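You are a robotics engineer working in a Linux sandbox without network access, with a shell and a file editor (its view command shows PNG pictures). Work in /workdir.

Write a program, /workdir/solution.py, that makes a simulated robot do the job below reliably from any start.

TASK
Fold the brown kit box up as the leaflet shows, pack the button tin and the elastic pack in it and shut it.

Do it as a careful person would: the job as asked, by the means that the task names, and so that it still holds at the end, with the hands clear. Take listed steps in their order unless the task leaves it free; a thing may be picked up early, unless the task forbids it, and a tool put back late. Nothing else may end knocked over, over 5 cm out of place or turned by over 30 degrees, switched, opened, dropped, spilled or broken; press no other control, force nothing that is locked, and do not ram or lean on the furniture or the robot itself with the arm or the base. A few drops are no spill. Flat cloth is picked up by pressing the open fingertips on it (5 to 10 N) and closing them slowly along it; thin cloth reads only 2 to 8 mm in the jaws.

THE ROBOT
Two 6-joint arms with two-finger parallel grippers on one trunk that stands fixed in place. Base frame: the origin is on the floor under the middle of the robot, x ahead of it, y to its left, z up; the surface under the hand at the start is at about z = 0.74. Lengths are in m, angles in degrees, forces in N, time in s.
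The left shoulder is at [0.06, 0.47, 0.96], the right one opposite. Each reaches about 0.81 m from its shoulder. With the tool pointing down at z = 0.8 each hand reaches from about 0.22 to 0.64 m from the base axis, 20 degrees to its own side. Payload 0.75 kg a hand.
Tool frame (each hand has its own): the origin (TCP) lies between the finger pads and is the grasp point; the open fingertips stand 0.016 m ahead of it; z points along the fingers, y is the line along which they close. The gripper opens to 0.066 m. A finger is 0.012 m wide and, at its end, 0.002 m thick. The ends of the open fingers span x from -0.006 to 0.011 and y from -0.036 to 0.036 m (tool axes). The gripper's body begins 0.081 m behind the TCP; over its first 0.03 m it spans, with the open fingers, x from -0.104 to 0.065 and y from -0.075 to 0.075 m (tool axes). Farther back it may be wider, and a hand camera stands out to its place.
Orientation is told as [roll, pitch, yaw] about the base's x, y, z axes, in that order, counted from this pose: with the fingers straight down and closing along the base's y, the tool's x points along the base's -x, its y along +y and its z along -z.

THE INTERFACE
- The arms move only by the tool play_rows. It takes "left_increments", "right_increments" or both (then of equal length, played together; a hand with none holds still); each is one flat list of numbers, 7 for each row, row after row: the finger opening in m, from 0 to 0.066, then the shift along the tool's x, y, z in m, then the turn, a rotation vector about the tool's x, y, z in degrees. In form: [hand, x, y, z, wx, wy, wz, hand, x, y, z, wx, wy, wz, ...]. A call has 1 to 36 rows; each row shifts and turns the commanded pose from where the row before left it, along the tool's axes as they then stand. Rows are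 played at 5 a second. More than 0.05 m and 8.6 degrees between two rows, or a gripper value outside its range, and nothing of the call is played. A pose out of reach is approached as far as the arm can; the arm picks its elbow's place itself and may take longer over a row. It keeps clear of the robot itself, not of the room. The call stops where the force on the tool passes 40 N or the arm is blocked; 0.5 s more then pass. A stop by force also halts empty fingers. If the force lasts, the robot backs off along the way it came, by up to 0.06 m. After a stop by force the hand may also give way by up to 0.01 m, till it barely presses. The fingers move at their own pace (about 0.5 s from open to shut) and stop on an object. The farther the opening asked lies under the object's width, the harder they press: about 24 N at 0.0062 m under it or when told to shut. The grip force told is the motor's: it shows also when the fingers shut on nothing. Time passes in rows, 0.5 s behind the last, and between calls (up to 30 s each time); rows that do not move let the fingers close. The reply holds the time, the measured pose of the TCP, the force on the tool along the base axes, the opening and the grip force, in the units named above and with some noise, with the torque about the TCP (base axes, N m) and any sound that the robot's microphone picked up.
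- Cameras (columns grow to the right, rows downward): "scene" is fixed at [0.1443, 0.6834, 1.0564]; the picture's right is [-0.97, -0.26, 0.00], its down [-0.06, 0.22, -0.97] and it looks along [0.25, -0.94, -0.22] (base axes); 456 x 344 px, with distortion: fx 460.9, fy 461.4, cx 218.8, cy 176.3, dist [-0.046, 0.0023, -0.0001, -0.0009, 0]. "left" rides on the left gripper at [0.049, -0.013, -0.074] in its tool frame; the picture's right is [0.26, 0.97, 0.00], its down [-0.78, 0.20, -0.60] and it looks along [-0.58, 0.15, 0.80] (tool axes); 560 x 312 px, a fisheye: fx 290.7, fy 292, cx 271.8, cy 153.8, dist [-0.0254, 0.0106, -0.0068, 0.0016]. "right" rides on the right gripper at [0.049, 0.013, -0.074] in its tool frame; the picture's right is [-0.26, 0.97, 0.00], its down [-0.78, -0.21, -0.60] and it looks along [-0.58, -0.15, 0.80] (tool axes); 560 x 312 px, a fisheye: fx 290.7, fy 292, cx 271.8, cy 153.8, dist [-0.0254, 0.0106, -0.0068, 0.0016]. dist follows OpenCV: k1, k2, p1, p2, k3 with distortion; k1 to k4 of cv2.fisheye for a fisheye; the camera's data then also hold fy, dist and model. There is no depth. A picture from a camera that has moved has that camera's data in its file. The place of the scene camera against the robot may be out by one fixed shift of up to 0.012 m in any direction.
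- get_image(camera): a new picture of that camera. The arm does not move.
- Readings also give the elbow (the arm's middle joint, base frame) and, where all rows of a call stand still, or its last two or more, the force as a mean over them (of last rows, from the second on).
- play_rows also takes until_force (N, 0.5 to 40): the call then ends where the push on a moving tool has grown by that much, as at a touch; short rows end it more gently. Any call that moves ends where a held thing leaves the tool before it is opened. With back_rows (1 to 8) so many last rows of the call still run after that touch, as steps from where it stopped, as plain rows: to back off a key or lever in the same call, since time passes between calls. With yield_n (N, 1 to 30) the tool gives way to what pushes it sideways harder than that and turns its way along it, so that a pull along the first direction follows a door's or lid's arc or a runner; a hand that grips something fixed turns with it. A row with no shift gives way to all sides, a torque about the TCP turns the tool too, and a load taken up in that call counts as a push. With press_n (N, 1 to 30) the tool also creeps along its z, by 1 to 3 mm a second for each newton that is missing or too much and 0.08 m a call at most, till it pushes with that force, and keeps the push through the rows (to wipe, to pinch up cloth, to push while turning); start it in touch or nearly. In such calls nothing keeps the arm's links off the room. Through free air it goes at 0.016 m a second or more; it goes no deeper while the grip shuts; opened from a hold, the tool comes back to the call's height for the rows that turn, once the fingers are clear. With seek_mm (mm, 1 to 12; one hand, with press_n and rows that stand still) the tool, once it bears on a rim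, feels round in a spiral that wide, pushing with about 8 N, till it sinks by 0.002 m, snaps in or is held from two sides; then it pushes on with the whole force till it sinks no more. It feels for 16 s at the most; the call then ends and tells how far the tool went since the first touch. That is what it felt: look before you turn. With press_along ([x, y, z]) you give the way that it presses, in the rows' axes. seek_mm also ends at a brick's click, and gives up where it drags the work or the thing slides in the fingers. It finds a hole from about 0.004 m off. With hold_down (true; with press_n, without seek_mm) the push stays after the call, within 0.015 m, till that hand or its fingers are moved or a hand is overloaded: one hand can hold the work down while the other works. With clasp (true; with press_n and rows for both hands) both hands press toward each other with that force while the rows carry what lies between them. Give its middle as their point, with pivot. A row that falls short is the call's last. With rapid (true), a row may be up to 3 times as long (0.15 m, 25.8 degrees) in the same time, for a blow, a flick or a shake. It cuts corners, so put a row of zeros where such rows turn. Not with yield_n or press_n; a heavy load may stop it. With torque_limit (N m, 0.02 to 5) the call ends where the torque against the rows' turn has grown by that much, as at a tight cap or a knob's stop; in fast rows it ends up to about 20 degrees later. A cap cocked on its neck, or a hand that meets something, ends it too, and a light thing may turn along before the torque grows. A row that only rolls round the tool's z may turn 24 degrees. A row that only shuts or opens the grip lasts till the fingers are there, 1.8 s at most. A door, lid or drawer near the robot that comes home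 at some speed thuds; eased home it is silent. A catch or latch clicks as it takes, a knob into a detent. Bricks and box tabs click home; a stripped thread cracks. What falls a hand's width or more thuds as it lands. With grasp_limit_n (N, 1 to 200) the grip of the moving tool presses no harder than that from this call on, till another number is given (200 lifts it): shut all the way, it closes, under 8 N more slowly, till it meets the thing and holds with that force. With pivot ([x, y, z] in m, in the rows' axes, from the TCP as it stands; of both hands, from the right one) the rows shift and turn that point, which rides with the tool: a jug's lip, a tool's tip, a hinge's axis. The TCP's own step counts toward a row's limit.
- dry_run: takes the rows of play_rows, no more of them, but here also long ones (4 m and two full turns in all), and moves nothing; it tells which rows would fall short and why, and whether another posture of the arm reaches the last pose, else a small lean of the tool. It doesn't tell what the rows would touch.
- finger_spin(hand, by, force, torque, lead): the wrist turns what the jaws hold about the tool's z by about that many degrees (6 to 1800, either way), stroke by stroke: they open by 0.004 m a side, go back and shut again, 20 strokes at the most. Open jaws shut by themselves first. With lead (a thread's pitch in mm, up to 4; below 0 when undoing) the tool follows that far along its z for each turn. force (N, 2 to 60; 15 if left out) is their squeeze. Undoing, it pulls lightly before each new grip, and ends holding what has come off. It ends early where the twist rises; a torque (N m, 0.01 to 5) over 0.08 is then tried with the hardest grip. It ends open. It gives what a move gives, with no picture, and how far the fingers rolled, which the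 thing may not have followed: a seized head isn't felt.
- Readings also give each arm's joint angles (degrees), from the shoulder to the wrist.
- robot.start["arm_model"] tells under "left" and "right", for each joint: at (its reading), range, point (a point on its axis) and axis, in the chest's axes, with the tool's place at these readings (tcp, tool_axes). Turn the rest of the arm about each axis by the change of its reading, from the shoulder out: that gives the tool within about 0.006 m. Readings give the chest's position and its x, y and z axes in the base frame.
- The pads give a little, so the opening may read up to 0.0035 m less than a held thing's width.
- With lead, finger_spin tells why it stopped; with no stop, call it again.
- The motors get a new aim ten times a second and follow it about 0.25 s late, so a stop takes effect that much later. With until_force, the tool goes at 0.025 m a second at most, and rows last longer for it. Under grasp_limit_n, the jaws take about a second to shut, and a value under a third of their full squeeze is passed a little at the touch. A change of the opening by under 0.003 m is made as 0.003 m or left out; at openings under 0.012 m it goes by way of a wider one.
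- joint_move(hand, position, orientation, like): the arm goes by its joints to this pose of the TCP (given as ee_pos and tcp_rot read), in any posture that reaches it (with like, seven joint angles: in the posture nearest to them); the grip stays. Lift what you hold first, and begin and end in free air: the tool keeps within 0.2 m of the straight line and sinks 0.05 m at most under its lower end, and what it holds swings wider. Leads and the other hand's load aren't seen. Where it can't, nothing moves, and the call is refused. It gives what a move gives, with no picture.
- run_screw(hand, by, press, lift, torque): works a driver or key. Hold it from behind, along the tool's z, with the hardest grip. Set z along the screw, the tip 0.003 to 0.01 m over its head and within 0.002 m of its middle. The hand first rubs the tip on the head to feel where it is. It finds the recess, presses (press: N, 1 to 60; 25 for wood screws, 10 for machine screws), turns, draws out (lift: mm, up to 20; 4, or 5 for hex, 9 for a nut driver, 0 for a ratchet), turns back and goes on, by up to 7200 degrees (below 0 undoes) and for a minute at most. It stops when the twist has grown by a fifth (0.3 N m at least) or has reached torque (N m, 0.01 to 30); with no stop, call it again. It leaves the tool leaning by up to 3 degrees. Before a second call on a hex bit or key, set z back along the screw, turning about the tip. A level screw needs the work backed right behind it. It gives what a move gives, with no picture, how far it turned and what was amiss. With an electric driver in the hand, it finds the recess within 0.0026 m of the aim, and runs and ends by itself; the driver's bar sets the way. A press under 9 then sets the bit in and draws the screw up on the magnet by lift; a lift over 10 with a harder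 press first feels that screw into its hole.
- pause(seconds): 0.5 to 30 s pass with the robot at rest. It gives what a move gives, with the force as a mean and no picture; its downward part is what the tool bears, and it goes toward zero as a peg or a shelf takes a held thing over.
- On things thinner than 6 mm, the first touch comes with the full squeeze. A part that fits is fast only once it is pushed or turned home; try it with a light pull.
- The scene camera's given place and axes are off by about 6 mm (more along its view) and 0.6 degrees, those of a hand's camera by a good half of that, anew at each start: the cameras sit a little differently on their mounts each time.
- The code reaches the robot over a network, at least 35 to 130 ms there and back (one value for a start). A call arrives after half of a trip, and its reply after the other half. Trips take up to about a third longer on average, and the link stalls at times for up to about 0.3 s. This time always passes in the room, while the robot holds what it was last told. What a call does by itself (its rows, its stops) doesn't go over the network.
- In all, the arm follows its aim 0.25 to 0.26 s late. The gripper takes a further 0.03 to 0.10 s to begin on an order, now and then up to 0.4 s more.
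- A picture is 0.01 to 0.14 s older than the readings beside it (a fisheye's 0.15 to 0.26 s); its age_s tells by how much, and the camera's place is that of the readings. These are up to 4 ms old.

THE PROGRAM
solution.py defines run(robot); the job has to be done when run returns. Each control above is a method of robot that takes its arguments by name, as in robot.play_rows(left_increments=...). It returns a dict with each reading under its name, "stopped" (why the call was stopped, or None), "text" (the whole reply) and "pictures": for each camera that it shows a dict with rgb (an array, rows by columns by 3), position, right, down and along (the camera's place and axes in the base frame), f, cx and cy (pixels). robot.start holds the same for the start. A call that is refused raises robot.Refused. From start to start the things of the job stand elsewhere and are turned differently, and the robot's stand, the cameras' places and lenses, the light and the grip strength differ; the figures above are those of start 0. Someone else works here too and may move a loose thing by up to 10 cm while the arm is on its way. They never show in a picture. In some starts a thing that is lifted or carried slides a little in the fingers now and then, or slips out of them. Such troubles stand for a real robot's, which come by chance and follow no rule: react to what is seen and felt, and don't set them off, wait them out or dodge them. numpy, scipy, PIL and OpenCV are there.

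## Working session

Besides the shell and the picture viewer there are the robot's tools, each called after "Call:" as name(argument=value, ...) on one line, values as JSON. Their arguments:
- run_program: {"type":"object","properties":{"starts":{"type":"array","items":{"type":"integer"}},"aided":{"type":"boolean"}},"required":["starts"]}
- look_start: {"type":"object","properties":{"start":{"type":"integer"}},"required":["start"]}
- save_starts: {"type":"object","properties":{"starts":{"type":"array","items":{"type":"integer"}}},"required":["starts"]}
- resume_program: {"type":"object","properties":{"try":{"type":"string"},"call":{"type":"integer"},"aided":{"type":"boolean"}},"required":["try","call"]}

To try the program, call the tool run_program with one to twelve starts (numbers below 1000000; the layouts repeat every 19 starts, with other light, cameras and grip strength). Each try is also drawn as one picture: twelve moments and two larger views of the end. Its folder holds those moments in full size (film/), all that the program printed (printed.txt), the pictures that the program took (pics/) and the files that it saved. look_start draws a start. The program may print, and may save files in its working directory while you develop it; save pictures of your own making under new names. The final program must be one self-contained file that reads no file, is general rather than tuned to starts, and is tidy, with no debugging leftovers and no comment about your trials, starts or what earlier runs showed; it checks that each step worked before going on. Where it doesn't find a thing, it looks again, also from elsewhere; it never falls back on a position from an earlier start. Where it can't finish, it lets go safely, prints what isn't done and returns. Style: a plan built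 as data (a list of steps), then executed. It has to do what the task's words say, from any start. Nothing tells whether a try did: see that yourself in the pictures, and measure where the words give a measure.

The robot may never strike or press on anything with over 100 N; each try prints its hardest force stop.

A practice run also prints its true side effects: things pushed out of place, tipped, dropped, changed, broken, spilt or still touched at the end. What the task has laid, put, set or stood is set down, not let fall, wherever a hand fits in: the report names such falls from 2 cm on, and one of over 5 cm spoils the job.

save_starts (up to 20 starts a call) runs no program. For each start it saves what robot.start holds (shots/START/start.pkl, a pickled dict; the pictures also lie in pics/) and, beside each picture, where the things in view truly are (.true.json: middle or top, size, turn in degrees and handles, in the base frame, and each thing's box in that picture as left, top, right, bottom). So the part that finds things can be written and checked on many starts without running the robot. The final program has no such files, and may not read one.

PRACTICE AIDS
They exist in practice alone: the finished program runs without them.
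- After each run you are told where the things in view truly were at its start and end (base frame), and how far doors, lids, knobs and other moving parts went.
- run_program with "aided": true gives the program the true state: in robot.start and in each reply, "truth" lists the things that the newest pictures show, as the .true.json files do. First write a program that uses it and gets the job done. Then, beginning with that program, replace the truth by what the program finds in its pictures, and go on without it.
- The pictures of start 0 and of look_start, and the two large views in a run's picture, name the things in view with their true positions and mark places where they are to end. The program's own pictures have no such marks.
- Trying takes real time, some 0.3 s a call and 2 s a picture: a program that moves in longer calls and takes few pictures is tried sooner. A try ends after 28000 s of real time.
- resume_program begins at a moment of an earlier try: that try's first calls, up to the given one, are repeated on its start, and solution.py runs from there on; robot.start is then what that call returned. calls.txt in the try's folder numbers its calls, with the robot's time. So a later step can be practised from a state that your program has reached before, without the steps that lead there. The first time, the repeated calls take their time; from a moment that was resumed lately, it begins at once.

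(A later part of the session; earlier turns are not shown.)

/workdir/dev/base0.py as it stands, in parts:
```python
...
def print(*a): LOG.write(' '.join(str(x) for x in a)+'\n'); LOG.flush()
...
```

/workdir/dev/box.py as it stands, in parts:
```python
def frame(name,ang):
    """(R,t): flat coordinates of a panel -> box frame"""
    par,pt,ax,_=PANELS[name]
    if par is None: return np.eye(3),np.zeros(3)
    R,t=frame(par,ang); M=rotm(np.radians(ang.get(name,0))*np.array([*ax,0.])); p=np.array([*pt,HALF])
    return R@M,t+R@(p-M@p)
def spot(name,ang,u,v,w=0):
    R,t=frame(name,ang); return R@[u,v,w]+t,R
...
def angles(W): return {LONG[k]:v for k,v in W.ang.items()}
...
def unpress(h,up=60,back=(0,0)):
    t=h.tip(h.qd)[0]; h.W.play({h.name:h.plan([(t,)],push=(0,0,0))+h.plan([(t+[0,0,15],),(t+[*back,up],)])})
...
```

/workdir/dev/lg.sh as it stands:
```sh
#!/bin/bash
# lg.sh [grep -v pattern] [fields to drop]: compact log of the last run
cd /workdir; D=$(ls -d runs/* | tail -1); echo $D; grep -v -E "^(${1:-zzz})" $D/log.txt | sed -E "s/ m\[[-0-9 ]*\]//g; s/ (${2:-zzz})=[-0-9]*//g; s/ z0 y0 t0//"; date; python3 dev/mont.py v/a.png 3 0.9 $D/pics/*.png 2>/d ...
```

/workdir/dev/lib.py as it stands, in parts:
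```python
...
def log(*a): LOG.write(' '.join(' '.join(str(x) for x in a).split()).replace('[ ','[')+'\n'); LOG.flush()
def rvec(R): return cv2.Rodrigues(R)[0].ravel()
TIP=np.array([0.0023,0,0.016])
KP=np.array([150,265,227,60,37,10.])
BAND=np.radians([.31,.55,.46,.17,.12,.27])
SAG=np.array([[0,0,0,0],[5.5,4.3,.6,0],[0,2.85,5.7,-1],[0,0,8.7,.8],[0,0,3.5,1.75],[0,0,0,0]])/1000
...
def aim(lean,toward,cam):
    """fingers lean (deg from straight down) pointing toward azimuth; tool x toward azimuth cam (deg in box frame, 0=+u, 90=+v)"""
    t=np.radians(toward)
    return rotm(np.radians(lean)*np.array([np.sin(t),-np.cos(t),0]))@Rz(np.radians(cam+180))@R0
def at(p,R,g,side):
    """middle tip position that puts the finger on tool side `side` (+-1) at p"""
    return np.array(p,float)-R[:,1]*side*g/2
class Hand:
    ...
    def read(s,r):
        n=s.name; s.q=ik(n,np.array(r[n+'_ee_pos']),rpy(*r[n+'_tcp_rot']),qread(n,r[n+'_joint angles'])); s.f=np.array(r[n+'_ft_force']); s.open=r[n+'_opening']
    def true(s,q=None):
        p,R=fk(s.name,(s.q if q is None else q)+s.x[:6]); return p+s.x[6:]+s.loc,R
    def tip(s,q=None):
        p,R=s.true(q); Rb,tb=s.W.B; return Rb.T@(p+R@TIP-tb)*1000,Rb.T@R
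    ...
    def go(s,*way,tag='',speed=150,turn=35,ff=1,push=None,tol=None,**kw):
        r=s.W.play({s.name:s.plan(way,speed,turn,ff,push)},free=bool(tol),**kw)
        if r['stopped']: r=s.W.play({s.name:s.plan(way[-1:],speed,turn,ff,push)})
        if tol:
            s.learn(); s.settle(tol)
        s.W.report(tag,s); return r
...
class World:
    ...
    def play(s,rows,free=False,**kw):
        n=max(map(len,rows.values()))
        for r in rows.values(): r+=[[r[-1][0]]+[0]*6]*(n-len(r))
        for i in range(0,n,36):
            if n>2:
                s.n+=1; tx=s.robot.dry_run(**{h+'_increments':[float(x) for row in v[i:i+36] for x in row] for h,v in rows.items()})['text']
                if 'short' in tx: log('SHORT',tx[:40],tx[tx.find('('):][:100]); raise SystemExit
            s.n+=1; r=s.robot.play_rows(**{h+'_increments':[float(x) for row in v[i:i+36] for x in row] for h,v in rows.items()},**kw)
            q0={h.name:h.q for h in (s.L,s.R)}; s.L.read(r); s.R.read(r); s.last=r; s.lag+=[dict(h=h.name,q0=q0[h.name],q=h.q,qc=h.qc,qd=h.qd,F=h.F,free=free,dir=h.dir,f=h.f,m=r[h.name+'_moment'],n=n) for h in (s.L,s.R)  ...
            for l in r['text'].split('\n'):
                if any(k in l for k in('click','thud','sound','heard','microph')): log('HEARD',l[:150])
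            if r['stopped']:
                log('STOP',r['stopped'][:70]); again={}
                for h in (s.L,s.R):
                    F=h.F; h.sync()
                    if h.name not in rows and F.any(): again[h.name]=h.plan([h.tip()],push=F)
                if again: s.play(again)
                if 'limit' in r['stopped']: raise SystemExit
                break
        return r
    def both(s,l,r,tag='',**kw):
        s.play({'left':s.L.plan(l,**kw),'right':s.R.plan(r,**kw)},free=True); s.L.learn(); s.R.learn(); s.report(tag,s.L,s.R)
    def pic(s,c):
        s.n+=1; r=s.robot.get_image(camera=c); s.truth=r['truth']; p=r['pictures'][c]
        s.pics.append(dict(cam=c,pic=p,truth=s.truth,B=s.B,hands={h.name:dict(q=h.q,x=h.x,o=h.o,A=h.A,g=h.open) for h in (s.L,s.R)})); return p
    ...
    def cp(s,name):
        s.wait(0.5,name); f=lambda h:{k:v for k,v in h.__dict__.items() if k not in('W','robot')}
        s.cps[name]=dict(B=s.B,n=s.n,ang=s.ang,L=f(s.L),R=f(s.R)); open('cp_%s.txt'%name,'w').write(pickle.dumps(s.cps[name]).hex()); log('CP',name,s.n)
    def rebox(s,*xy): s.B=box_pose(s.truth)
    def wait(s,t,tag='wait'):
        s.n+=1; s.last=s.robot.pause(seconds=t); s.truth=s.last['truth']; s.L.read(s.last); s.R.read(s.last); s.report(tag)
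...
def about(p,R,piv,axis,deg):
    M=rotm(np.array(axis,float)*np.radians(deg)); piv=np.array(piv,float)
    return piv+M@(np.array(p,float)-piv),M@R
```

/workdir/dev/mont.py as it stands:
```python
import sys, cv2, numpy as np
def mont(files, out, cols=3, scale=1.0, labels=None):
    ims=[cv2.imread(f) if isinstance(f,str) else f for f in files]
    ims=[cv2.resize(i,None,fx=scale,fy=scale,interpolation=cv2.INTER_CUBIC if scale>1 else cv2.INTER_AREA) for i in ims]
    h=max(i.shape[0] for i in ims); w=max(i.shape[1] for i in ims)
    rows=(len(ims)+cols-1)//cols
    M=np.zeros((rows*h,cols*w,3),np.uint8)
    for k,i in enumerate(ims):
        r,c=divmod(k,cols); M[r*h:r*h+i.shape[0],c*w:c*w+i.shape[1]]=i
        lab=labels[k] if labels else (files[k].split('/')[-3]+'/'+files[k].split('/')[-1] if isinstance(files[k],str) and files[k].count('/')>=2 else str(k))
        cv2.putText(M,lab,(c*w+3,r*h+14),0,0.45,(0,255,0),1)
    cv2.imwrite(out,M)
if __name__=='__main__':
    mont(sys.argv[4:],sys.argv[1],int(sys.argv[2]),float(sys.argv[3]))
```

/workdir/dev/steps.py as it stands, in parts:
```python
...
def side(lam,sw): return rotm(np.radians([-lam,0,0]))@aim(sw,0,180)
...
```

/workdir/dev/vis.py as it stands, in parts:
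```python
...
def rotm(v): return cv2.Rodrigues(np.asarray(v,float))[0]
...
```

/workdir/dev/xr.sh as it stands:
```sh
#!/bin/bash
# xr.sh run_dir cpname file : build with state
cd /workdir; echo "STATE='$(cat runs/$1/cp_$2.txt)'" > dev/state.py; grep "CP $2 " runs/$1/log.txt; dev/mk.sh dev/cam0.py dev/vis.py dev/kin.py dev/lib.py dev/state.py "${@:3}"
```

View /workdir/v/a.png

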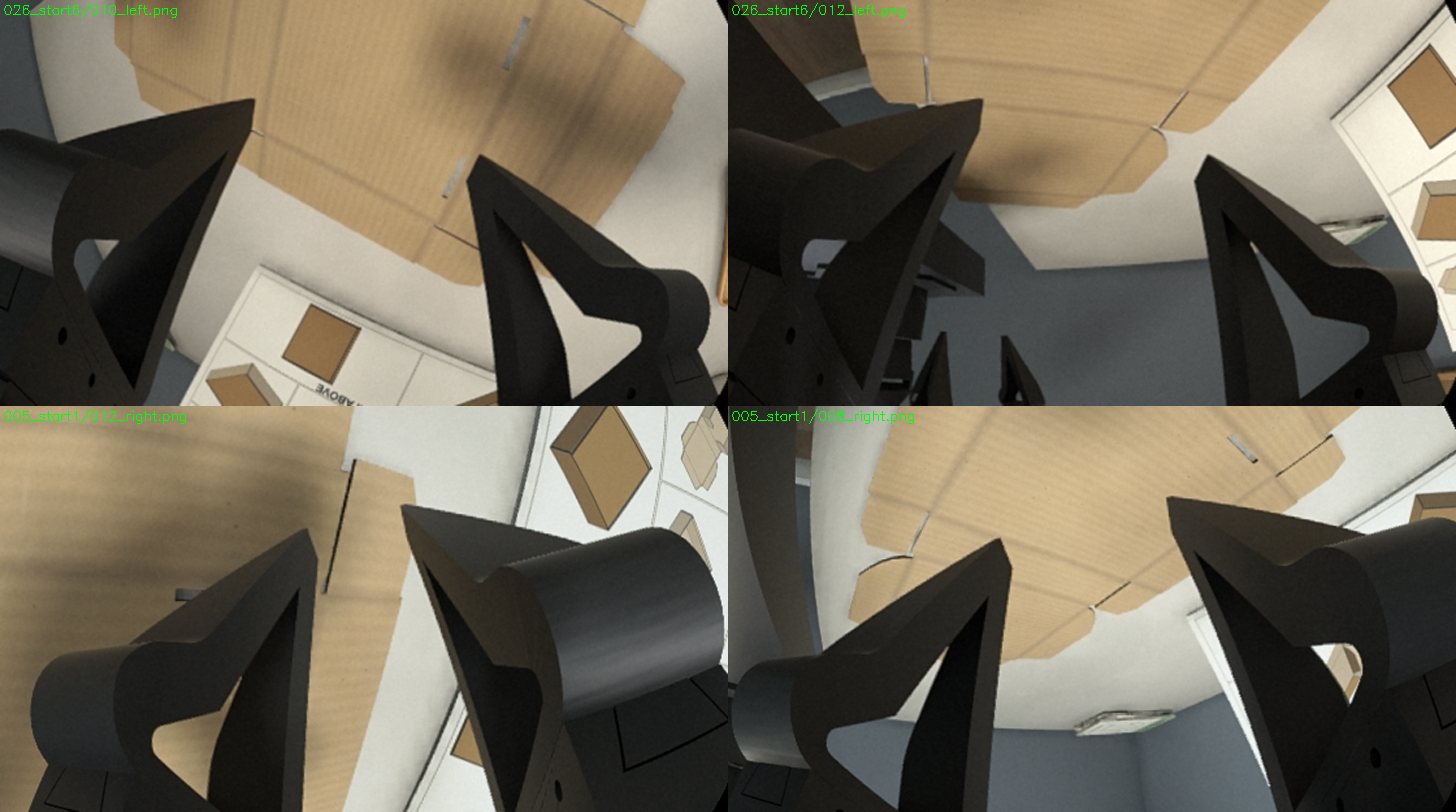

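```bash
cd /workdir; python3 - <<'E'
import json,glob,numpy as np,collections
D=collections.defaultdict(list)
for f in glob.glob('shots/*/pics/*.true.json')+glob.glob('runs/005*/pics/*.true.json'):
    th={t['name']:t for t in json.load(open(f))['things']}
    if 'brown kit box' not in th: continue
    b=th['brown kit box']; a=np.radians(b['yaw']+180); R=np.array([[np.cos(a),-np.sin(a)],[np.sin(a),np.cos(a)]])
    for k,t in th.items():
        if 'now' in t:
            g=lambda p:list(R.T@(np.array(p[:2])-b['centre'][:2])*1000)
            D[k].append(g(t['centre'])+g(t['pivot'])+(g(t['handles'][0]) if 'handles' in t else [0,0]))
for k,v in D.items(): print(k[14:].ljust(18),len(v),np.mean(v,0).round(1))
E
python3 - <<'E'
import re
s=open('/workdir/dev/lib.py').read()
s=s.replace("""                if any(k in l for k in('click','thud','sound','heard','microph')): log('HEARD',l[:150])""","""                if not l.startswith(('left_','right_','chest','clock','truth')) and l.strip() and l[:25] not in SEEN: SEEN.add(l[:25]); log('TEXT',l[:200])""")
s=s.replace("NAMES={","SEEN=set()\nNAMES={",1)
open('/workdir/dev/lib.py','w').write(s)
E
cat > dev/e17.py <<'E'
def run(robot):
    W=World(robot); L,R=W.L,W.R; u=-20; W.rebox(); A=side(0,15); c=lambda g,w:((u,88-g/2,w),A,g)
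    L.go(c(26,20),c(34,17),tag='open'); L.go(c(34,12),c(30,7),push=(0,0,-6),tag='down')
    for g in (24,18,13): L.go(c(g,6),c(g,6),tag='g%d'%g)
    L.go((*c(9,6)[:2],0),c(9,6)[:1],c(9,6)[:1],tag='shut'); log(L.open,list(W.last)); log(W.last['text']); W.cp('shut')
    log([ (t['name'][14:],t['now'],t['centre']) for t in W.truth if 'now' in t])
    t,A=L.tip(); L.go((t,A,0,(0,0,0)),(t,),tag='rel'); L.go((t,A,22,(0,0,0)),(t,),(t,),tag='open')
    log([ (t['name'][14:],t['now'],t['centre']) for t in W.truth if 'now' in t])
    L.go((t+[0,0,75],),speed=60,tag='up'); A=aim(8,0,180)
    L.go(((u,80,75),A,0),tol=1.5,tag='over'); W.pic('right'); W.pic('left')
    for v in (80,77,74):
        L.go(((u,v,62),),push=(0,0,0),tol=1.5); L.go(((u,v,52),),speed=40,push=(0,0,-10),tag='v%d'%v); L.go(((u,v,52),),push=(0,0,-28),tag='p'); log([ (t['name'][14:],t['now']) for t in W.truth if t['name'][14:] in('wall top','inner wall','front wall')])
        L.go(((u,v,62),),push=(0,0,0))
    W.cp('x')
E
dev/xr.sh 052_start6 pinched dev/box.py dev/steps.py dev/e17.py; python3 dev/mock.py
```

```text
right side         54 [-121.1    0.2  -96.5    0.3    0.     0. ]
right front ear    48 [-120.8  112.6 -121.6   83.3 -116.6  135.4]
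inner wall         51 [2.000e-01 1.666e+02 1.000e-01 1.425e+02 2.000e-01 1.827e+02]
wall top           57 [  0.3 139.    0.3 135.7   0.    0. ]
right back ear     54 [-121.2 -110.6 -122.   -82.9 -117.2 -131.5]
front wall         57 [1.000e-01 1.113e+02 2.000e-01 8.670e+01 0.000e+00 0.000e+00]
back wall          57 [-3.000e-01 -1.112e+02 -1.000e-01 -8.660e+01  0.000e+00  0.000e+00]
right lid wing     18 [-112.5 -220.   -93.2 -216.9 -126.1 -231.3]
left front ear     48 [121.2 112.3 121.9  83.1 111.4 135.1]
left side          57 [121.2  -0.2  96.4  -0.3   0.    0. ]
left back ear      54 [ 120.7 -111.   121.6  -83.3  110.8 -132. ]
lid                48 [  -0.5 -217.3   -0.3 -135.5    0.     0. ]
left lid wing      12 [ 109.1 -221.1   90.3 -217.6  123.1 -232.3]
CP pinched 228
open l q4>75 D<0.590 low100 0s q5<74; down l q4>74 D<0.590 low90 1s q5<74; g24 l q4>73 D<0.585 low89 0s q5<74; g18 l q4>72 D<0.583 low89 0s q5<74; g13 l q4>72 D<0.580 low89 0s q5<74; shut l q4>71 D<0.578 low89 1s q5<74; rel l q4>71 D<0.578 low89 0s q5<74; open l q4>71 D<0.578 low89 1s q5<74; up l q4>72 D<0.583 low100 2s q5<74; over l q4>83 D<0.596 low166 1s q5<70; v80 l q4>83 D<0.595 low145 2s q5<68; p l q4>83 D<0.593 low145 1s q5<68; v77 l q4>84 D<0.597 low145 3s q5<68; p l q4>84 D<0.596 low145 1s q5<68; v74 l q4>85 D<0.600 low145 3s q5<68; p l q4>86 D<0.599 low145 1s q5<68; mock ok
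```

Call:
resume_program(try="052_start6", call=228, aided=true)

```text
start 6: the program ran to its end; ended at 367 s after 46 calls; force stops 0; side effects: kit box is still touched; picture: runs/056_start6/film.png
truly, at the start (base frame, m): brown kit box middle [0.377, -0.12, 0.741], turned 161.0 degrees; button tin middle [0.428, 0.218, 0.755], turned 29.0 degrees; brown kit box inside top [0.377, -0.122, 0.743], turned 161.0 degrees; elastic pack middle [0.393, 0.294, 0.755], turned 20.0 degrees; notions tray middle [0.411, 0.256, 0.746], turned 25.0 degrees; brown kit box right side middle [0.262, -0.082, 0.741], turned to 0.0 degrees (shut 90.0, open 0.0); brown kit box front wall middle [0.412, -0.015, 0.741], turned to -0.0 degrees (shut 90.0, open 0.0); brown kit box right front ear middle [0.298, 0.025, 0.741], turned to -0.0 degrees (shut 90.0, open 0.0); brown kit box wall top middle [0.421, 0.011, 0.741], turned to -0.0 degrees (shut 90.0, open 0.0); brown kit box back wall middle [0.342, -0.226, 0.741], turned to -0.0 degrees (shut 90.0, open 0.0); brown kit box inner wall middle [0.43, 0.037, 0.741], turned to -0.0 degrees (shut 90.0, open 0.0); brown kit box right back ear middle [0.227, -0.187, 0.741], turned to 0.0 degrees (shut 90.0, open 0.0); brown kit box left side middle [0.492, -0.159, 0.741], turned to 0.0 degrees (shut 90.0, open 0.0); brown kit box left front ear middle [0.528, -0.052, 0.741], turned to -0.0 degrees (shut 90.0, open 0.0); brown kit box left back ear middle [0.457, -0.264, 0.741], turned to 0.0 degrees (shut 90.0, open 0.0); brown kit box lid middle [0.308, -0.326, 0.741], turned to -0.0 degrees (shut 90.0, open 0.0)
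truly, at the end (base frame, m): brown kit box middle [0.348, -0.142, 0.741], turned -177.0 degrees; button tin middle [0.428, 0.218, 0.755], turned 29.0 degrees; brown kit box inside top [0.348, -0.143, 0.743], turned -177.0 degrees; elastic pack middle [0.393, 0.294, 0.755], turned 20.0 degrees; brown kit box wall top middle [0.344, -0.058, 0.792], turned to 69.9 degrees (shut 90.0, open 0.0); brown kit box inner wall middle [0.345, -0.062, 0.769], turned to 107.6 degrees (shut 90.0, open 0.0); brown kit box front wall middle [0.344, -0.055, 0.766], turned to 89.7 degrees (shut 90.0, open 0.0); brown kit box right front ear middle [0.277, -0.061, 0.766], turned to 89.6 degrees (shut 90.0, open 0.0); brown kit box right back ear middle [0.283, -0.233, 0.766], turned to 79.4 degrees (shut 90.0, open 0.0); brown kit box right side middle [0.252, -0.146, 0.766], turned to 90.3 degrees (shut 90.0, open 0.0); brown kit box back wall middle [0.353, -0.253, 0.741], turned to 0.0 degrees (shut 90.0, open 0.0); brown kit box left back ear middle [0.421, -0.226, 0.766], turned to 81.6 degrees (shut 90.0, open 0.0); brown kit box left side middle [0.444, -0.137, 0.766], turned to 90.4 degrees (shut 90.0, open 0.0); brown kit box lid middle [0.358, -0.359, 0.741], turned to -0.0 degrees (shut 90.0, open 0.0); brown kit box right lid wing middle [0.247, -0.367, 0.742], turned to 0.5 degrees (shut 90.0, open 0.0); brown kit box left lid wing middle [0.469, -0.357, 0.742], turned to 0.9 degrees (shut 90.0, open 0.0)
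truly, parts that move: brown kit box right side turns from 90 (shut) to 0 (open) degrees: 0 at the start, 0 to 90.3 on the way, 90.3 at the end; brown kit box front wall turns from 90 (shut) to 0 (open) degrees: -0 at the start, -0 to 90 on the way, 89.7 at the end; brown kit box right front ear turns from 90 (shut) to 0 (open) degrees: -0 at the start, -0 to 89.6 on the way, 89.6 at the end; brown kit box wall top turns from 90 (shut) to 0 (open) degrees: -0 at the start, -0 to 95.3 on the way, 69.9 at the end; brown kit box back wall turns from 90 (shut) to 0 (open) degrees: -0 at the start, -0 to 0.1 on the way, 0 at the end; brown kit box inner wall turns from 90 (shut) to 0 (open) degrees: -0 at the start, -0 to 109.9 on the way, 107.6 at the end; brown kit box right back ear turns from 90 (shut) to 0 (open) degrees: 0 at the start, 0 to 79.4 on the way, 79.4 at the end; brown kit box left side turns from 90 (shut) to 0 (open) degrees: 0 at the start, 0 to 90.4 on the way, 90.4 at the end
```

```bash
cd /workdir; dev/lg.sh zzz 'beL|beR|wL|sL|sR'
```

```text
runs/056_start6
TEXT left joints allow a turn about the tool's z of: [240.0, -100.0]
open l[-20 72 20] e[0 1 3] f[-8 18 4] box 0 0 F=88 I=56 T=85 feR=90
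down l[-20 76 7] e[0 3 0] f[3 -7 2] box 0 0 F=89 I=61 T=95 feR=90
g24 l[-20 76 7] e[0 0 1] f[7 -18 3] box 0 0 F=89 I=64 T=95 feR=90
g18 l[-20 78 7] e[0 -1 1] f[8 -19 2] box 0 0 F=89 I=80 T=84 feR=90
g13 l[-20 80 8] e[0 -1 2] f[8 -18 2] box 0 0 F=89 I=97 T=74 feR=90
shut l[-20 83 8] e[0 -1 2] f[7 -17 2] box 0 0 F=90 I=110 T=70 feR=90
0.0084 ['stopped', 'text', 'clock', 'left_ee_pos', 'left_tcp_rot', 'left_ft_force', 'left_mean force', 'left_moment', 'left_opening', 'left_gripper_force', 'left_joint angles', 'left_elbow', 'right_ee_pos', 'right_tcp_rot', 'right_ft_force', 'right_mean force', 'right_moment', 'right_opening', 'right_gripper_force', 'right_joint angles', 'right_elbow', "left joints allow a turn about the tool's z of", 'chest position', 'chest axes', 'truth', 'pictures']
clock: 335.1 left_ee_pos: [0.33, -0.0517, 0.768] left_tcp_rot: [2.5, -13.9, 2.3] left_ft_force: [6.7, -17.0, 2.2] left_mean force: [6.49, -16.51, 3.39] left_moment: [0.15, 0.08, -0.01] left_opening: 0.0084 left_gripper_force: 19.0 left_joint angles: [67.3, 61.0, 0.0, 46.7, -14.8, 70.4, 74.7] left_elbow: [0.1721, 0.2009, 1.0531] right_ee_pos: [0.3445, -0.1766, 0.7592] right_tcp_rot: [40.6, -3.3, -2.8] right_ft_force: [-1.6, 1.2, 15.0] right_mean force: [-1.79, 0.54, 14.76] right_moment: [0.14, 0.19, 0.0] right_opening: 0.0 right_gripper_force: 25.6 right_joint angles: [31.3, 30.3, 0.0, 127.7, 99.7, 31.5, -60.6] right_elbow: [0.233, -0.3642, 1.1889] left joints allow a turn about the tool's z of: [250.0, -100.0] chest position: [-0.0003, 0.0, 0.9599] chest axes: [[1.0, 0.0, 0.0003], [0.0, 1.0, 0.0], [-0.0003, 0.0, 1.0]]
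shut box 0 0 F=90 I=110 T=70 feR=90
CP shut 237
[('inner wall', 109.9, [0.346, -0.063, 0.769]), ('front wall', 90.0, [0.346, -0.057, 0.766]), ('wall top', 70.2, [0.346, -0.06, 0.792]), ('right front ear', 89.6, [0.279, -0.063, 0.766]), ('right back ear', 79.4, [0.283, -0.234, 0.766]), ('right side', 90.3, [0.253, -0.147, 0.766]), ('back wall', 0.1, [0.353, -0.254, 0.741]), ('left back ear', 81.7, [0.421, -0.228, 0.766]), ('left side', 90.4, [0.445, -0.14, 0.766]), ('lid', -0.1, [0.357, -0.36, 0.742]), ('right lid wing', 0.5, [0.246, -0.368, 0.742]), ('left lid wing', 0.9, [0.468, -0.359, 0.742])]
rel l[-20 83 8] e[0 0 0] f[6 -12 -4] box 0 0 F=90 I=110 T=70 feR=90
open l[-21 84 8] e[0 1 0] f[-6 13 1] box 0 0 F=90 I=109 T=70 feR=90
[('front wall', 89.8, [0.346, -0.057, 0.766]), ('inner wall', 108.8, [0.346, -0.064, 0.769]), ('wall top', 69.6, [0.346, -0.06, 0.792]), ('right front ear', 89.6, [0.279, -0.063, 0.766]), ('right back ear', 79.4, [0.283, -0.234, 0.766]), ('right side', 90.3, [0.253, -0.147, 0.766]), ('back wall', 0.1, [0.353, -0.254, 0.741]), ('left back ear', 81.7, [0.421, -0.228, 0.766]), ('left side', 90.4, [0.445, -0.14, 0.766]), ('lid', -0.1, [0.357, -0.36, 0.742]), ('right lid wing', 0.5, [0.246, -0.368, 0.742]), ('left lid wing', 0.9, [0.468, -0.359, 0.742])]
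up l[-22 85 76] e[-2 2 -6] f[0 0 -4] box 0 0 F=90 I=109 T=70 feR=90
over l[-20 79 76] e[0 -1 1] f[2 -5 2] box 0 0 F=90 I=109 T=70 feR=90
v80 l[-20 82 50] e[0 2 -2] f[-3 9 12] box 0 0 F=90 I=108 T=70 feR=90
p l[-20 82 50] e[0 2 -2] f[2 -2 29] box 0 0 F=90 I=108 T=70 feR=90
[('wall top', 69.9), ('inner wall', 108.1), ('front wall', 89.8)]
v77 l[-20 79 48] e[0 2 -4] f[-6 10 11] box 0 0 F=90 I=108 T=70 feR=90
p l[-20 79 48] e[0 2 -4] f[-2 3 28] box 0 0 F=90 I=108 T=70 feR=90
[('wall top', 70.0), ('inner wall', 107.8), ('front wall', 89.8)]
v74 l[-21 76 43] e[-1 2 -9] f[4 -8 8] box 0 0 F=90 I=108 T=70 feR=90
p l[-22 75 39] e[-2 1 -13] f[8 -18 20] box 0 0 F=90 I=108 T=70 feR=90
[('wall top', 70.1), ('inner wall', 107.5), ('front wall', 89.7)]
x box -1 1 z0 y1 t0 F=90 I=108 T=70 feR=90
CP x 274
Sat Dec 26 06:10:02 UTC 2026
```

```bash
cd /workdir; cat > dev/e17.py <<'E'
def fine(W,tag):
    a=angles(W); F,T,I=a['front'],a['top'],a['inner']
    lo=min(spot('inner',a,0,190.7,w)[0][2] for w in(0,3)); vs=[spot('inner',a,0,190.7,w)[0][1] for w in(0,3)]
    p,M=spot('inner',a,0,142.5,3); ear=(np.array([0,81.7,48.6])-p)@M[:,2]
    log(tag,F,T,I,'low %.2f v %.1f %.1f ear %.2f'%(lo,*vs,ear),a.get('fearR'),a.get('sideR'),W.L.open)
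def run(robot):
    W=World(robot); L,R=W.L,W.R; u=-20; W.rebox(); A=side(0,15); c=lambda g,w:((u,88-g/2,w),A,g)
    W.wait(.5); fine(W,'start')
    L.go(c(26,20),c(34,17)); fine(W,'o'); L.go(c(34,12),c(30,7),push=(0,0,-6)); fine(W,'d')
    for g in (26,22.9,19.8,16.7,13.6): L.go(c(g,6),c(g,6)); fine(W,'g%d'%g)
    L.go((*c(9,6)[:2],0),c(9,6)[:1],c(9,6)[:1]); fine(W,'shut')
    t,A=L.tip(); L.go((t,A,22,(0,0,0)),(t,),(t,)); fine(W,'open')
    L.go((t+[0,0,75],),speed=60); fine(W,'up')
    for i in range(3): W.wait(30,''); fine(W,'w')
E
dev/xr.sh 052_start6 pinched dev/box.py dev/steps.py dev/e17.py
```

```text
CP pinched 228
```

Call:
resume_program(try="052_start6", call=228, aided=true)

```text
start 6: the program ran to its end; ended at 434 s after 18 calls; force stops 0; side effects: kit box is still touched; picture: runs/057_start6/film.png
truly, at the start (base frame, m): brown kit box middle [0.377, -0.12, 0.741], turned 161.0 degrees; button tin middle [0.428, 0.218, 0.755], turned 29.0 degrees; brown kit box inside top [0.377, -0.122, 0.743], turned 161.0 degrees; elastic pack middle [0.393, 0.294, 0.755], turned 20.0 degrees; notions tray middle [0.411, 0.256, 0.746], turned 25.0 degrees; brown kit box right side middle [0.262, -0.082, 0.741], turned to 0.0 degrees (shut 90.0, open 0.0); brown kit box front wall middle [0.412, -0.015, 0.741], turned to -0.0 degrees (shut 90.0, open 0.0); brown kit box right front ear middle [0.298, 0.025, 0.741], turned to -0.0 degrees (shut 90.0, open 0.0); brown kit box wall top middle [0.421, 0.011, 0.741], turned to -0.0 degrees (shut 90.0, open 0.0); brown kit box back wall middle [0.342, -0.226, 0.741], turned to -0.0 degrees (shut 90.0, open 0.0); brown kit box inner wall middle [0.43, 0.037, 0.741], turned to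 -0.0 degrees (shut 90.0, open 0.0); brown kit box right back ear middle [0.227, -0.187, 0.741], turned to 0.0 degrees (shut 90.0, open 0.0); brown kit box left side middle [0.492, -0.159, 0.741], turned to 0.0 degrees (shut 90.0, open 0.0); brown kit box left front ear middle [0.528, -0.052, 0.741], turned to -0.0 degrees (shut 90.0, open 0.0); brown kit box left back ear middle [0.457, -0.264, 0.741], turned to 0.0 degrees (shut 90.0, open 0.0); brown kit box lid middle [0.308, -0.326, 0.741], turned to -0.0 degrees (shut 90.0, open 0.0)
truly, at the end (base frame, m): brown kit box middle [0.349, -0.143, 0.741], turned -178.0 degrees; button tin middle [0.428, 0.218, 0.755], turned 29.0 degrees; brown kit box inside top [0.349, -0.145, 0.743], turned -178.0 degrees; elastic pack middle [0.393, 0.294, 0.755], turned 20.0 degrees; brown kit box wall top middle [0.346, -0.06, 0.791], turned to 80.5 degrees (shut 90.0, open 0.0); brown kit box right back ear middle [0.284, -0.234, 0.766], turned to 79.3 degrees (shut 90.0, open 0.0); brown kit box right side middle [0.253, -0.147, 0.766], turned to 90.2 degrees (shut 90.0, open 0.0); brown kit box inner wall middle [0.346, -0.064, 0.768], turned to 98.5 degrees (shut 90.0, open 0.0); brown kit box front wall middle [0.346, -0.057, 0.766], turned to 89.5 degrees (shut 90.0, open 0.0); brown kit box back wall middle [0.354, -0.254, 0.741], turned to 0.1 degrees (shut 90.0, open 0.0); brown kit box right front ear middle [0.279, -0.063, 0.766], turned to 89.6 degrees (shut 90.0, open 0.0); brown kit box left back ear middle [0.422, -0.228, 0.766], turned to 81.6 degrees (shut 90.0, open 0.0); brown kit box left side middle [0.446, -0.14, 0.766], turned to 90.3 degrees (shut 90.0, open 0.0); brown kit box lid middle [0.358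, -0.36, 0.742], turned to -0.1 degrees (shut 90.0, open 0.0); brown kit box right lid wing middle [0.247, -0.368, 0.742], turned to 0.4 degrees (shut 90.0, open 0.0); brown kit box left lid wing middle [0.469, -0.359, 0.742], turned to 0.8 degrees (shut 90.0, open 0.0)
truly, parts that move: brown kit box right side turns from 90 (shut) to 0 (open) degrees: 0 at the start, 0 to 90.3 on the way, 90.2 at the end; brown kit box front wall turns from 90 (shut) to 0 (open) degrees: -0 at the start, -0 to 89.9 on the way, 89.5 at the end; brown kit box right front ear turns from 90 (shut) to 0 (open) degrees: -0 at the start, -0 to 89.6 on the way, 89.6 at the end; brown kit box wall top turns from 90 (shut) to 0 (open) degrees: -0 at the start, -0 to 94.8 on the way, 80.5 at the end; brown kit box back wall turns from 90 (shut) to 0 (open) degrees: -0 at the start, -0 to 0.1 on the way, 0.1 at the end; brown kit box inner wall turns from 90 (shut) to 0 (open) degrees: -0 at the start, -0 to 108.7 on the way, 98.5 at the end; brown kit box right back ear turns from 90 (shut) to 0 (open) degrees: 0 at the start, 0 to 79.4 on the way, 79.3 at the end; brown kit box left side turns from 90 (shut) to 0 (open) degrees: 0 at the start, 0 to 90.4 on the way, 90.3 at the end
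```

```bash
cd /workdir; dev/lg.sh zzz 'beL|beR|wL|sL|sR'
```

```text
runs/057_start6
wait box 0 0 F=89 I=74 T=89 feR=90
start 88.7 89.0 73.6 low 4.72 v 64.0 66.9 ear -0.04 89.5 90.3 0.0166
TEXT left joints allow a turn about the tool's z of: [240.0, -100.0]
o 87.7 84.8 56.4 low 14.14 v 49.0 51.3 ear 0.28 89.5 90.3 0.034
d 88.6 93.8 61.0 low 6.53 v 58.1 60.8 ear -0.12 89.5 90.3 0.0309
g26 88.8 94.8 65.0 low 4.74 v 61.9 64.7 ear -0.13 89.5 90.3 0.0265
g22 88.8 92.2 68.7 low 4.74 v 62.7 65.5 ear -0.03 89.6 90.3 0.0241
g19 88.6 85.2 79.2 low 4.79 v 65.5 68.4 ear -0.07 89.5 90.3 0.0212
g16 88.8 77.4 91.4 low 4.81 v 69.2 72.1 ear -0.06 89.6 90.3 0.0176
g13 89.1 73.2 98.6 low 4.83 v 71.8 74.8 ear -0.06 89.6 90.3 0.0151
shut 89.9 71.5 108.7 low 4.57 v 78.8 81.8 ear -0.05 89.6 90.3 0.0086
open 89.6 78.2 100.8 low 3.81 v 77.6 80.6 ear -0.01 89.6 90.3 0.0216
up 89.5 79.1 99.9 low 3.72 v 77.6 80.6 ear -0.08 89.6 90.3 0.0216
w 89.5 80.5 98.6 low 3.56 v 77.7 80.7 ear -0.05 89.6 90.3 0.0216
w 89.5 80.5 98.6 low 3.56 v 77.7 80.7 ear -0.05 89.6 90.2 0.0216
w 89.5 80.5 98.5 low 3.56 v 77.6 80.6 ear -0.05 89.6 90.2 0.0216
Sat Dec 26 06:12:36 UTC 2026
```

```bash
cd /workdir
cat > dev/fine.py <<'E'
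def fine(W,tag):
    a=angles(W); F,T,I=a['front'],a['top'],a['inner']
    lo=min(spot('inner',a,0,192.45,w)[0][2] for w in(0,3)); vs=[spot('inner',a,0,192.45,w)[0][1] for w in(0,3)]
    log(tag,F,T,I,'low %.2f v %.1f %.1f'%(lo,*vs),W.L.open,W.L.tip()[0],W.L.f)
E
cat > dev/e17.py <<'E'
def run(robot):
    W=World(robot); L,R=W.L,W.R; u=-20; W.rebox(); A=side(0,15); c=lambda g,w:((u,88-g/2,w),A,g)
    L.go(c(26,20),c(34,17)); L.go(c(34,12),c(30,7),push=(0,0,-6)); fine(W,'d')
    for g in (24,18,13): L.go(c(g,6),c(g,6)); fine(W,'g%d'%g)
    L.go((*c(9,6)[:2],0),c(9,6)[:1],c(9,6)[:1]); fine(W,'shut')
    t,A=L.tip(); L.go((t,A,14,(0,0,0)),(t,),(t,)); fine(W,'open')
    L.go((t+[0,0,16],),speed=40); fine(W,'up')
    L.go((t+[0,0,16],A,0),(t+[0,0,16],),(t+[0,0,16],),(t+[0,0,16],)); fine(W,'shut')
    for f in (10,20,28): L.go((t+[0,0,13],),push=(0,0,-f)); fine(W,'drag%d'%f)
    L.go((t+[0,0,6],),speed=20); fine(W,'slide')
    t,A=L.tip(); L.go((t,A,22,(0,0,0)),(t,),(t,)); fine(W,'open')
    L.go((t+[0,0,75],),speed=60); fine(W,'up'); A=aim(8,0,90)
    L.go(((u,80,62),A,0),tol=1.5)
    for f in (10,20,28): L.go(((u,80,51),),speed=40,push=(0,0,-f)); fine(W,'press%d'%f)
    L.go(((u,80,62),),push=(0,0,0)); L.go(((u,90,110),)); fine(W,'off'); unpress(R,60); W.cp('front')
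E
dev/xr.sh 052_start6 pinched dev/box.py dev/steps.py dev/fine.py dev/e17.py
```

```text
CP pinched 228
```

Call:
resume_program(try="052_start6", call=228, aided=true)

```text
start 6: the program ran to its end; ended at 366 s after 41 calls; force stops 0; side effects: none; picture: runs/058_start6/film.png
truly, at the start (base frame, m): brown kit box middle [0.377, -0.12, 0.741], turned 161.0 degrees; button tin middle [0.428, 0.218, 0.755], turned 29.0 degrees; brown kit box inside top [0.377, -0.122, 0.743], turned 161.0 degrees; elastic pack middle [0.393, 0.294, 0.755], turned 20.0 degrees; notions tray middle [0.411, 0.256, 0.746], turned 25.0 degrees; brown kit box right side middle [0.262, -0.082, 0.741], turned to 0.0 degrees (shut 90.0, open 0.0); brown kit box front wall middle [0.412, -0.015, 0.741], turned to -0.0 degrees (shut 90.0, open 0.0); brown kit box right front ear middle [0.298, 0.025, 0.741], turned to -0.0 degrees (shut 90.0, open 0.0); brown kit box wall top middle [0.421, 0.011, 0.741], turned to -0.0 degrees (shut 90.0, open 0.0); brown kit box back wall middle [0.342, -0.226, 0.741], turned to -0.0 degrees (shut 90.0, open 0.0); brown kit box inner wall middle [0.43, 0.037, 0.741], turned to -0.0 degrees (shut 90.0, open 0.0); brown kit box right back ear middle [0.227, -0.187, 0.741], turned to 0.0 degrees (shut 90.0, open 0.0); brown kit box left side middle [0.492, -0.159, 0.741], turned to 0.0 degrees (shut 90.0, open 0.0); brown kit box left front ear middle [0.528, -0.052, 0.741], turned to -0.0 degrees (shut 90.0, open 0.0); brown kit box left back ear middle [0.457, -0.264, 0.741], turned to 0.0 degrees (shut 90.0, open 0.0); brown kit box lid middle [0.308, -0.326, 0.741], turned to -0.0 degrees (shut 90.0, open 0.0)
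truly, at the end (base frame, m): brown kit box middle [0.349, -0.141, 0.741], turned -178.0 degrees; button tin middle [0.428, 0.218, 0.755], turned 29.0 degrees; brown kit box inside top [0.349, -0.143, 0.743], turned -178.0 degrees; elastic pack middle [0.393, 0.294, 0.755], turned 20.0 degrees; brown kit box wall top middle [0.345, -0.058, 0.79], turned to 90.6 degrees (shut 90.0, open 0.0); brown kit box right back ear middle [0.283, -0.232, 0.766], turned to 79.3 degrees (shut 90.0, open 0.0); brown kit box right side middle [0.252, -0.145, 0.766], turned to 90.3 degrees (shut 90.0, open 0.0); brown kit box front wall middle [0.345, -0.054, 0.766], turned to 89.4 degrees (shut 90.0, open 0.0); brown kit box inner wall middle [0.345, -0.062, 0.766], turned to 88.6 degrees (shut 90.0, open 0.0); brown kit box right front ear middle [0.278, -0.061, 0.766], turned to 89.6 degrees (shut 90.0, open 0.0); brown kit box back wall middle [0.353, -0.252, 0.742], turned to 0.3 degrees (shut 90.0, open 0.0); brown kit box left back ear middle [0.421, -0.226, 0.766], turned to 81.6 degrees (shut 90.0, open 0.0); brown kit box left side middle [0.445, -0.137, 0.766], turned to 90.4 degrees (shut 90.0, open 0.0); brown kit box lid middle [0.358, -0.358, 0.742], turned to -0.3 degrees (shut 90.0, open 0.0); brown kit box right lid wing middle [0.247, -0.366, 0.742], turned to 0.5 degrees (shut 90.0, open 0.0); brown kit box left lid wing middle [0.469, -0.357, 0.742], turned to 0.9 degrees (shut 90.0, open 0.0)
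truly, parts that move: brown kit box right side turns from 90 (shut) to 0 (open) degrees: 0 at the start, 0 to 90.3 on the way, 90.3 at the end; brown kit box front wall turns from 90 (shut) to 0 (open) degrees: -0 at the start, -0 to 90 on the way, 89.4 at the end; brown kit box right front ear turns from 90 (shut) to 0 (open) degrees: -0 at the start, -0 to 89.6 on the way, 89.6 at the end; brown kit box wall top turns from 90 (shut) to 0 (open) degrees: -0 at the start, -0 to 95.3 on the way, 90.6 at the end; brown kit box back wall turns from 90 (shut) to 0 (open) degrees: -0 at the start, -0 to 0.3 on the way, 0.3 at the end; brown kit box inner wall turns from 90 (shut) to 0 (open) degrees: -0 at the start, -0 to 109.9 on the way, 88.6 at the end; brown kit box right back ear turns from 90 (shut) to 0 (open) degrees: 0 at the start, 0 to 79.4 on the way, 79.3 at the end; brown kit box left side turns from 90 (shut) to 0 (open) degrees: 0 at the start, 0 to 90.4 on the way, 90.4 at the end
```

```bash
cd /workdir; dev/lg.sh zzz 'beL|beR|wL|sL|sR'
```

```text
runs/058_start6
TEXT left joints allow a turn about the tool's z of: [240.0, -100.0]
d 88.6 94.9 61.3 low 4.34 v 58.4 61.1 0.0309 [-20.1 75.9 7.4] [2.7 -7.4 1.6]
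g24 88.8 95.3 64.3 low 3.11 v 61.1 63.9 0.0246 [-20.4 75.8 6.9] [7.1 -18.1 2.6]
g18 88.6 84.5 80.3 low 3.11 v 65.3 68.2 0.0199 [-20.1 77.6 7.3] [7.6 -18.9 2.4]
g13 89.1 73.9 97.4 low 3.08 v 71.1 74.0 0.0149 [-20.5 80.1 7.8] [7.5 -17.6 1.7]
shut 90.0 70.1 109.9 low 2.96 v 78.7 81.7 0.0084 [-20.3 82.8 7.7] [6.7 -17. 2.2]
open 89.8 69.5 108.9 low 3.03 v 77.3 80.3 0.0147 [-20.8 84.4 6.4] [6.4 -15.1 -3.5]
up 89.8 69.5 108.9 low 3.03 v 77.3 80.3 0.0145 [-23.4 84.6 17.5] [-0.3 0.7 -5.7]
shut 90.0 70.6 109.5 low 2.91 v 78.8 81.8 0.0082 [-23.7 83.9 18.4] [-0.4 1.1 -0.9]
drag10 90.0 70.8 109.4 low 2.88 v 78.9 81.9 0.0082 [-23.3 84. 18.3] [-5.5 11.9 12.4]
drag20 90.0 70.9 109.2 low 2.87 v 78.8 81.8 0.0082 [-23.2 84.2 18.3] [4.2 -9.5 22. ]
drag28 89.9 71.8 108.4 low 2.78 v 78.8 81.8 0.0082 [-23.1 84.2 18.3] [-3.6 9.1 26. ]
slide 89.9 73.3 106.9 low 2.61 v 78.8 81.8 0.0082 [-23.1 84.4 18.1] [-3.2 6.3 30.4]
open 89.5 79.2 99.8 low 1.96 v 77.6 80.6 0.0223 [-29.5 90. 8.4] [-0.4 1.8 -3.8]
up 89.5 79.2 99.8 low 1.96 v 77.6 80.6 0.0223 [-26.3 85.6 88.3] [-0.5 -1.3 -4.3]
TEXT heard: click, click
press10 89.5 81.9 97.2 low 1.64 v 77.6 80.6 0.0 [-20. 81.3 48.3] [-5.4 9.5 11.6]
press20 89.4 89.0 90.1 low 0.82 v 77.5 80.5 0.0 [-19.7 81.1 47.5] [-5.7 9. 20.2]
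press28 89.4 90.5 88.7 low 0.64 v 77.6 80.6 0.0 [-19.6 81.2 47.4] [-4.3 6.5 26.7]
off 89.4 90.6 88.6 low 0.63 v 77.6 80.6 0.0 [-21.6 92.2 101.8] [5.7 -14.2 -1.8]
TEXT right joints allow a turn about the tool's z of: [210.0, -130.0]
front box 0 2 F=89 I=89 T=91 feR=90
CP front 269
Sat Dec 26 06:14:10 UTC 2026
```

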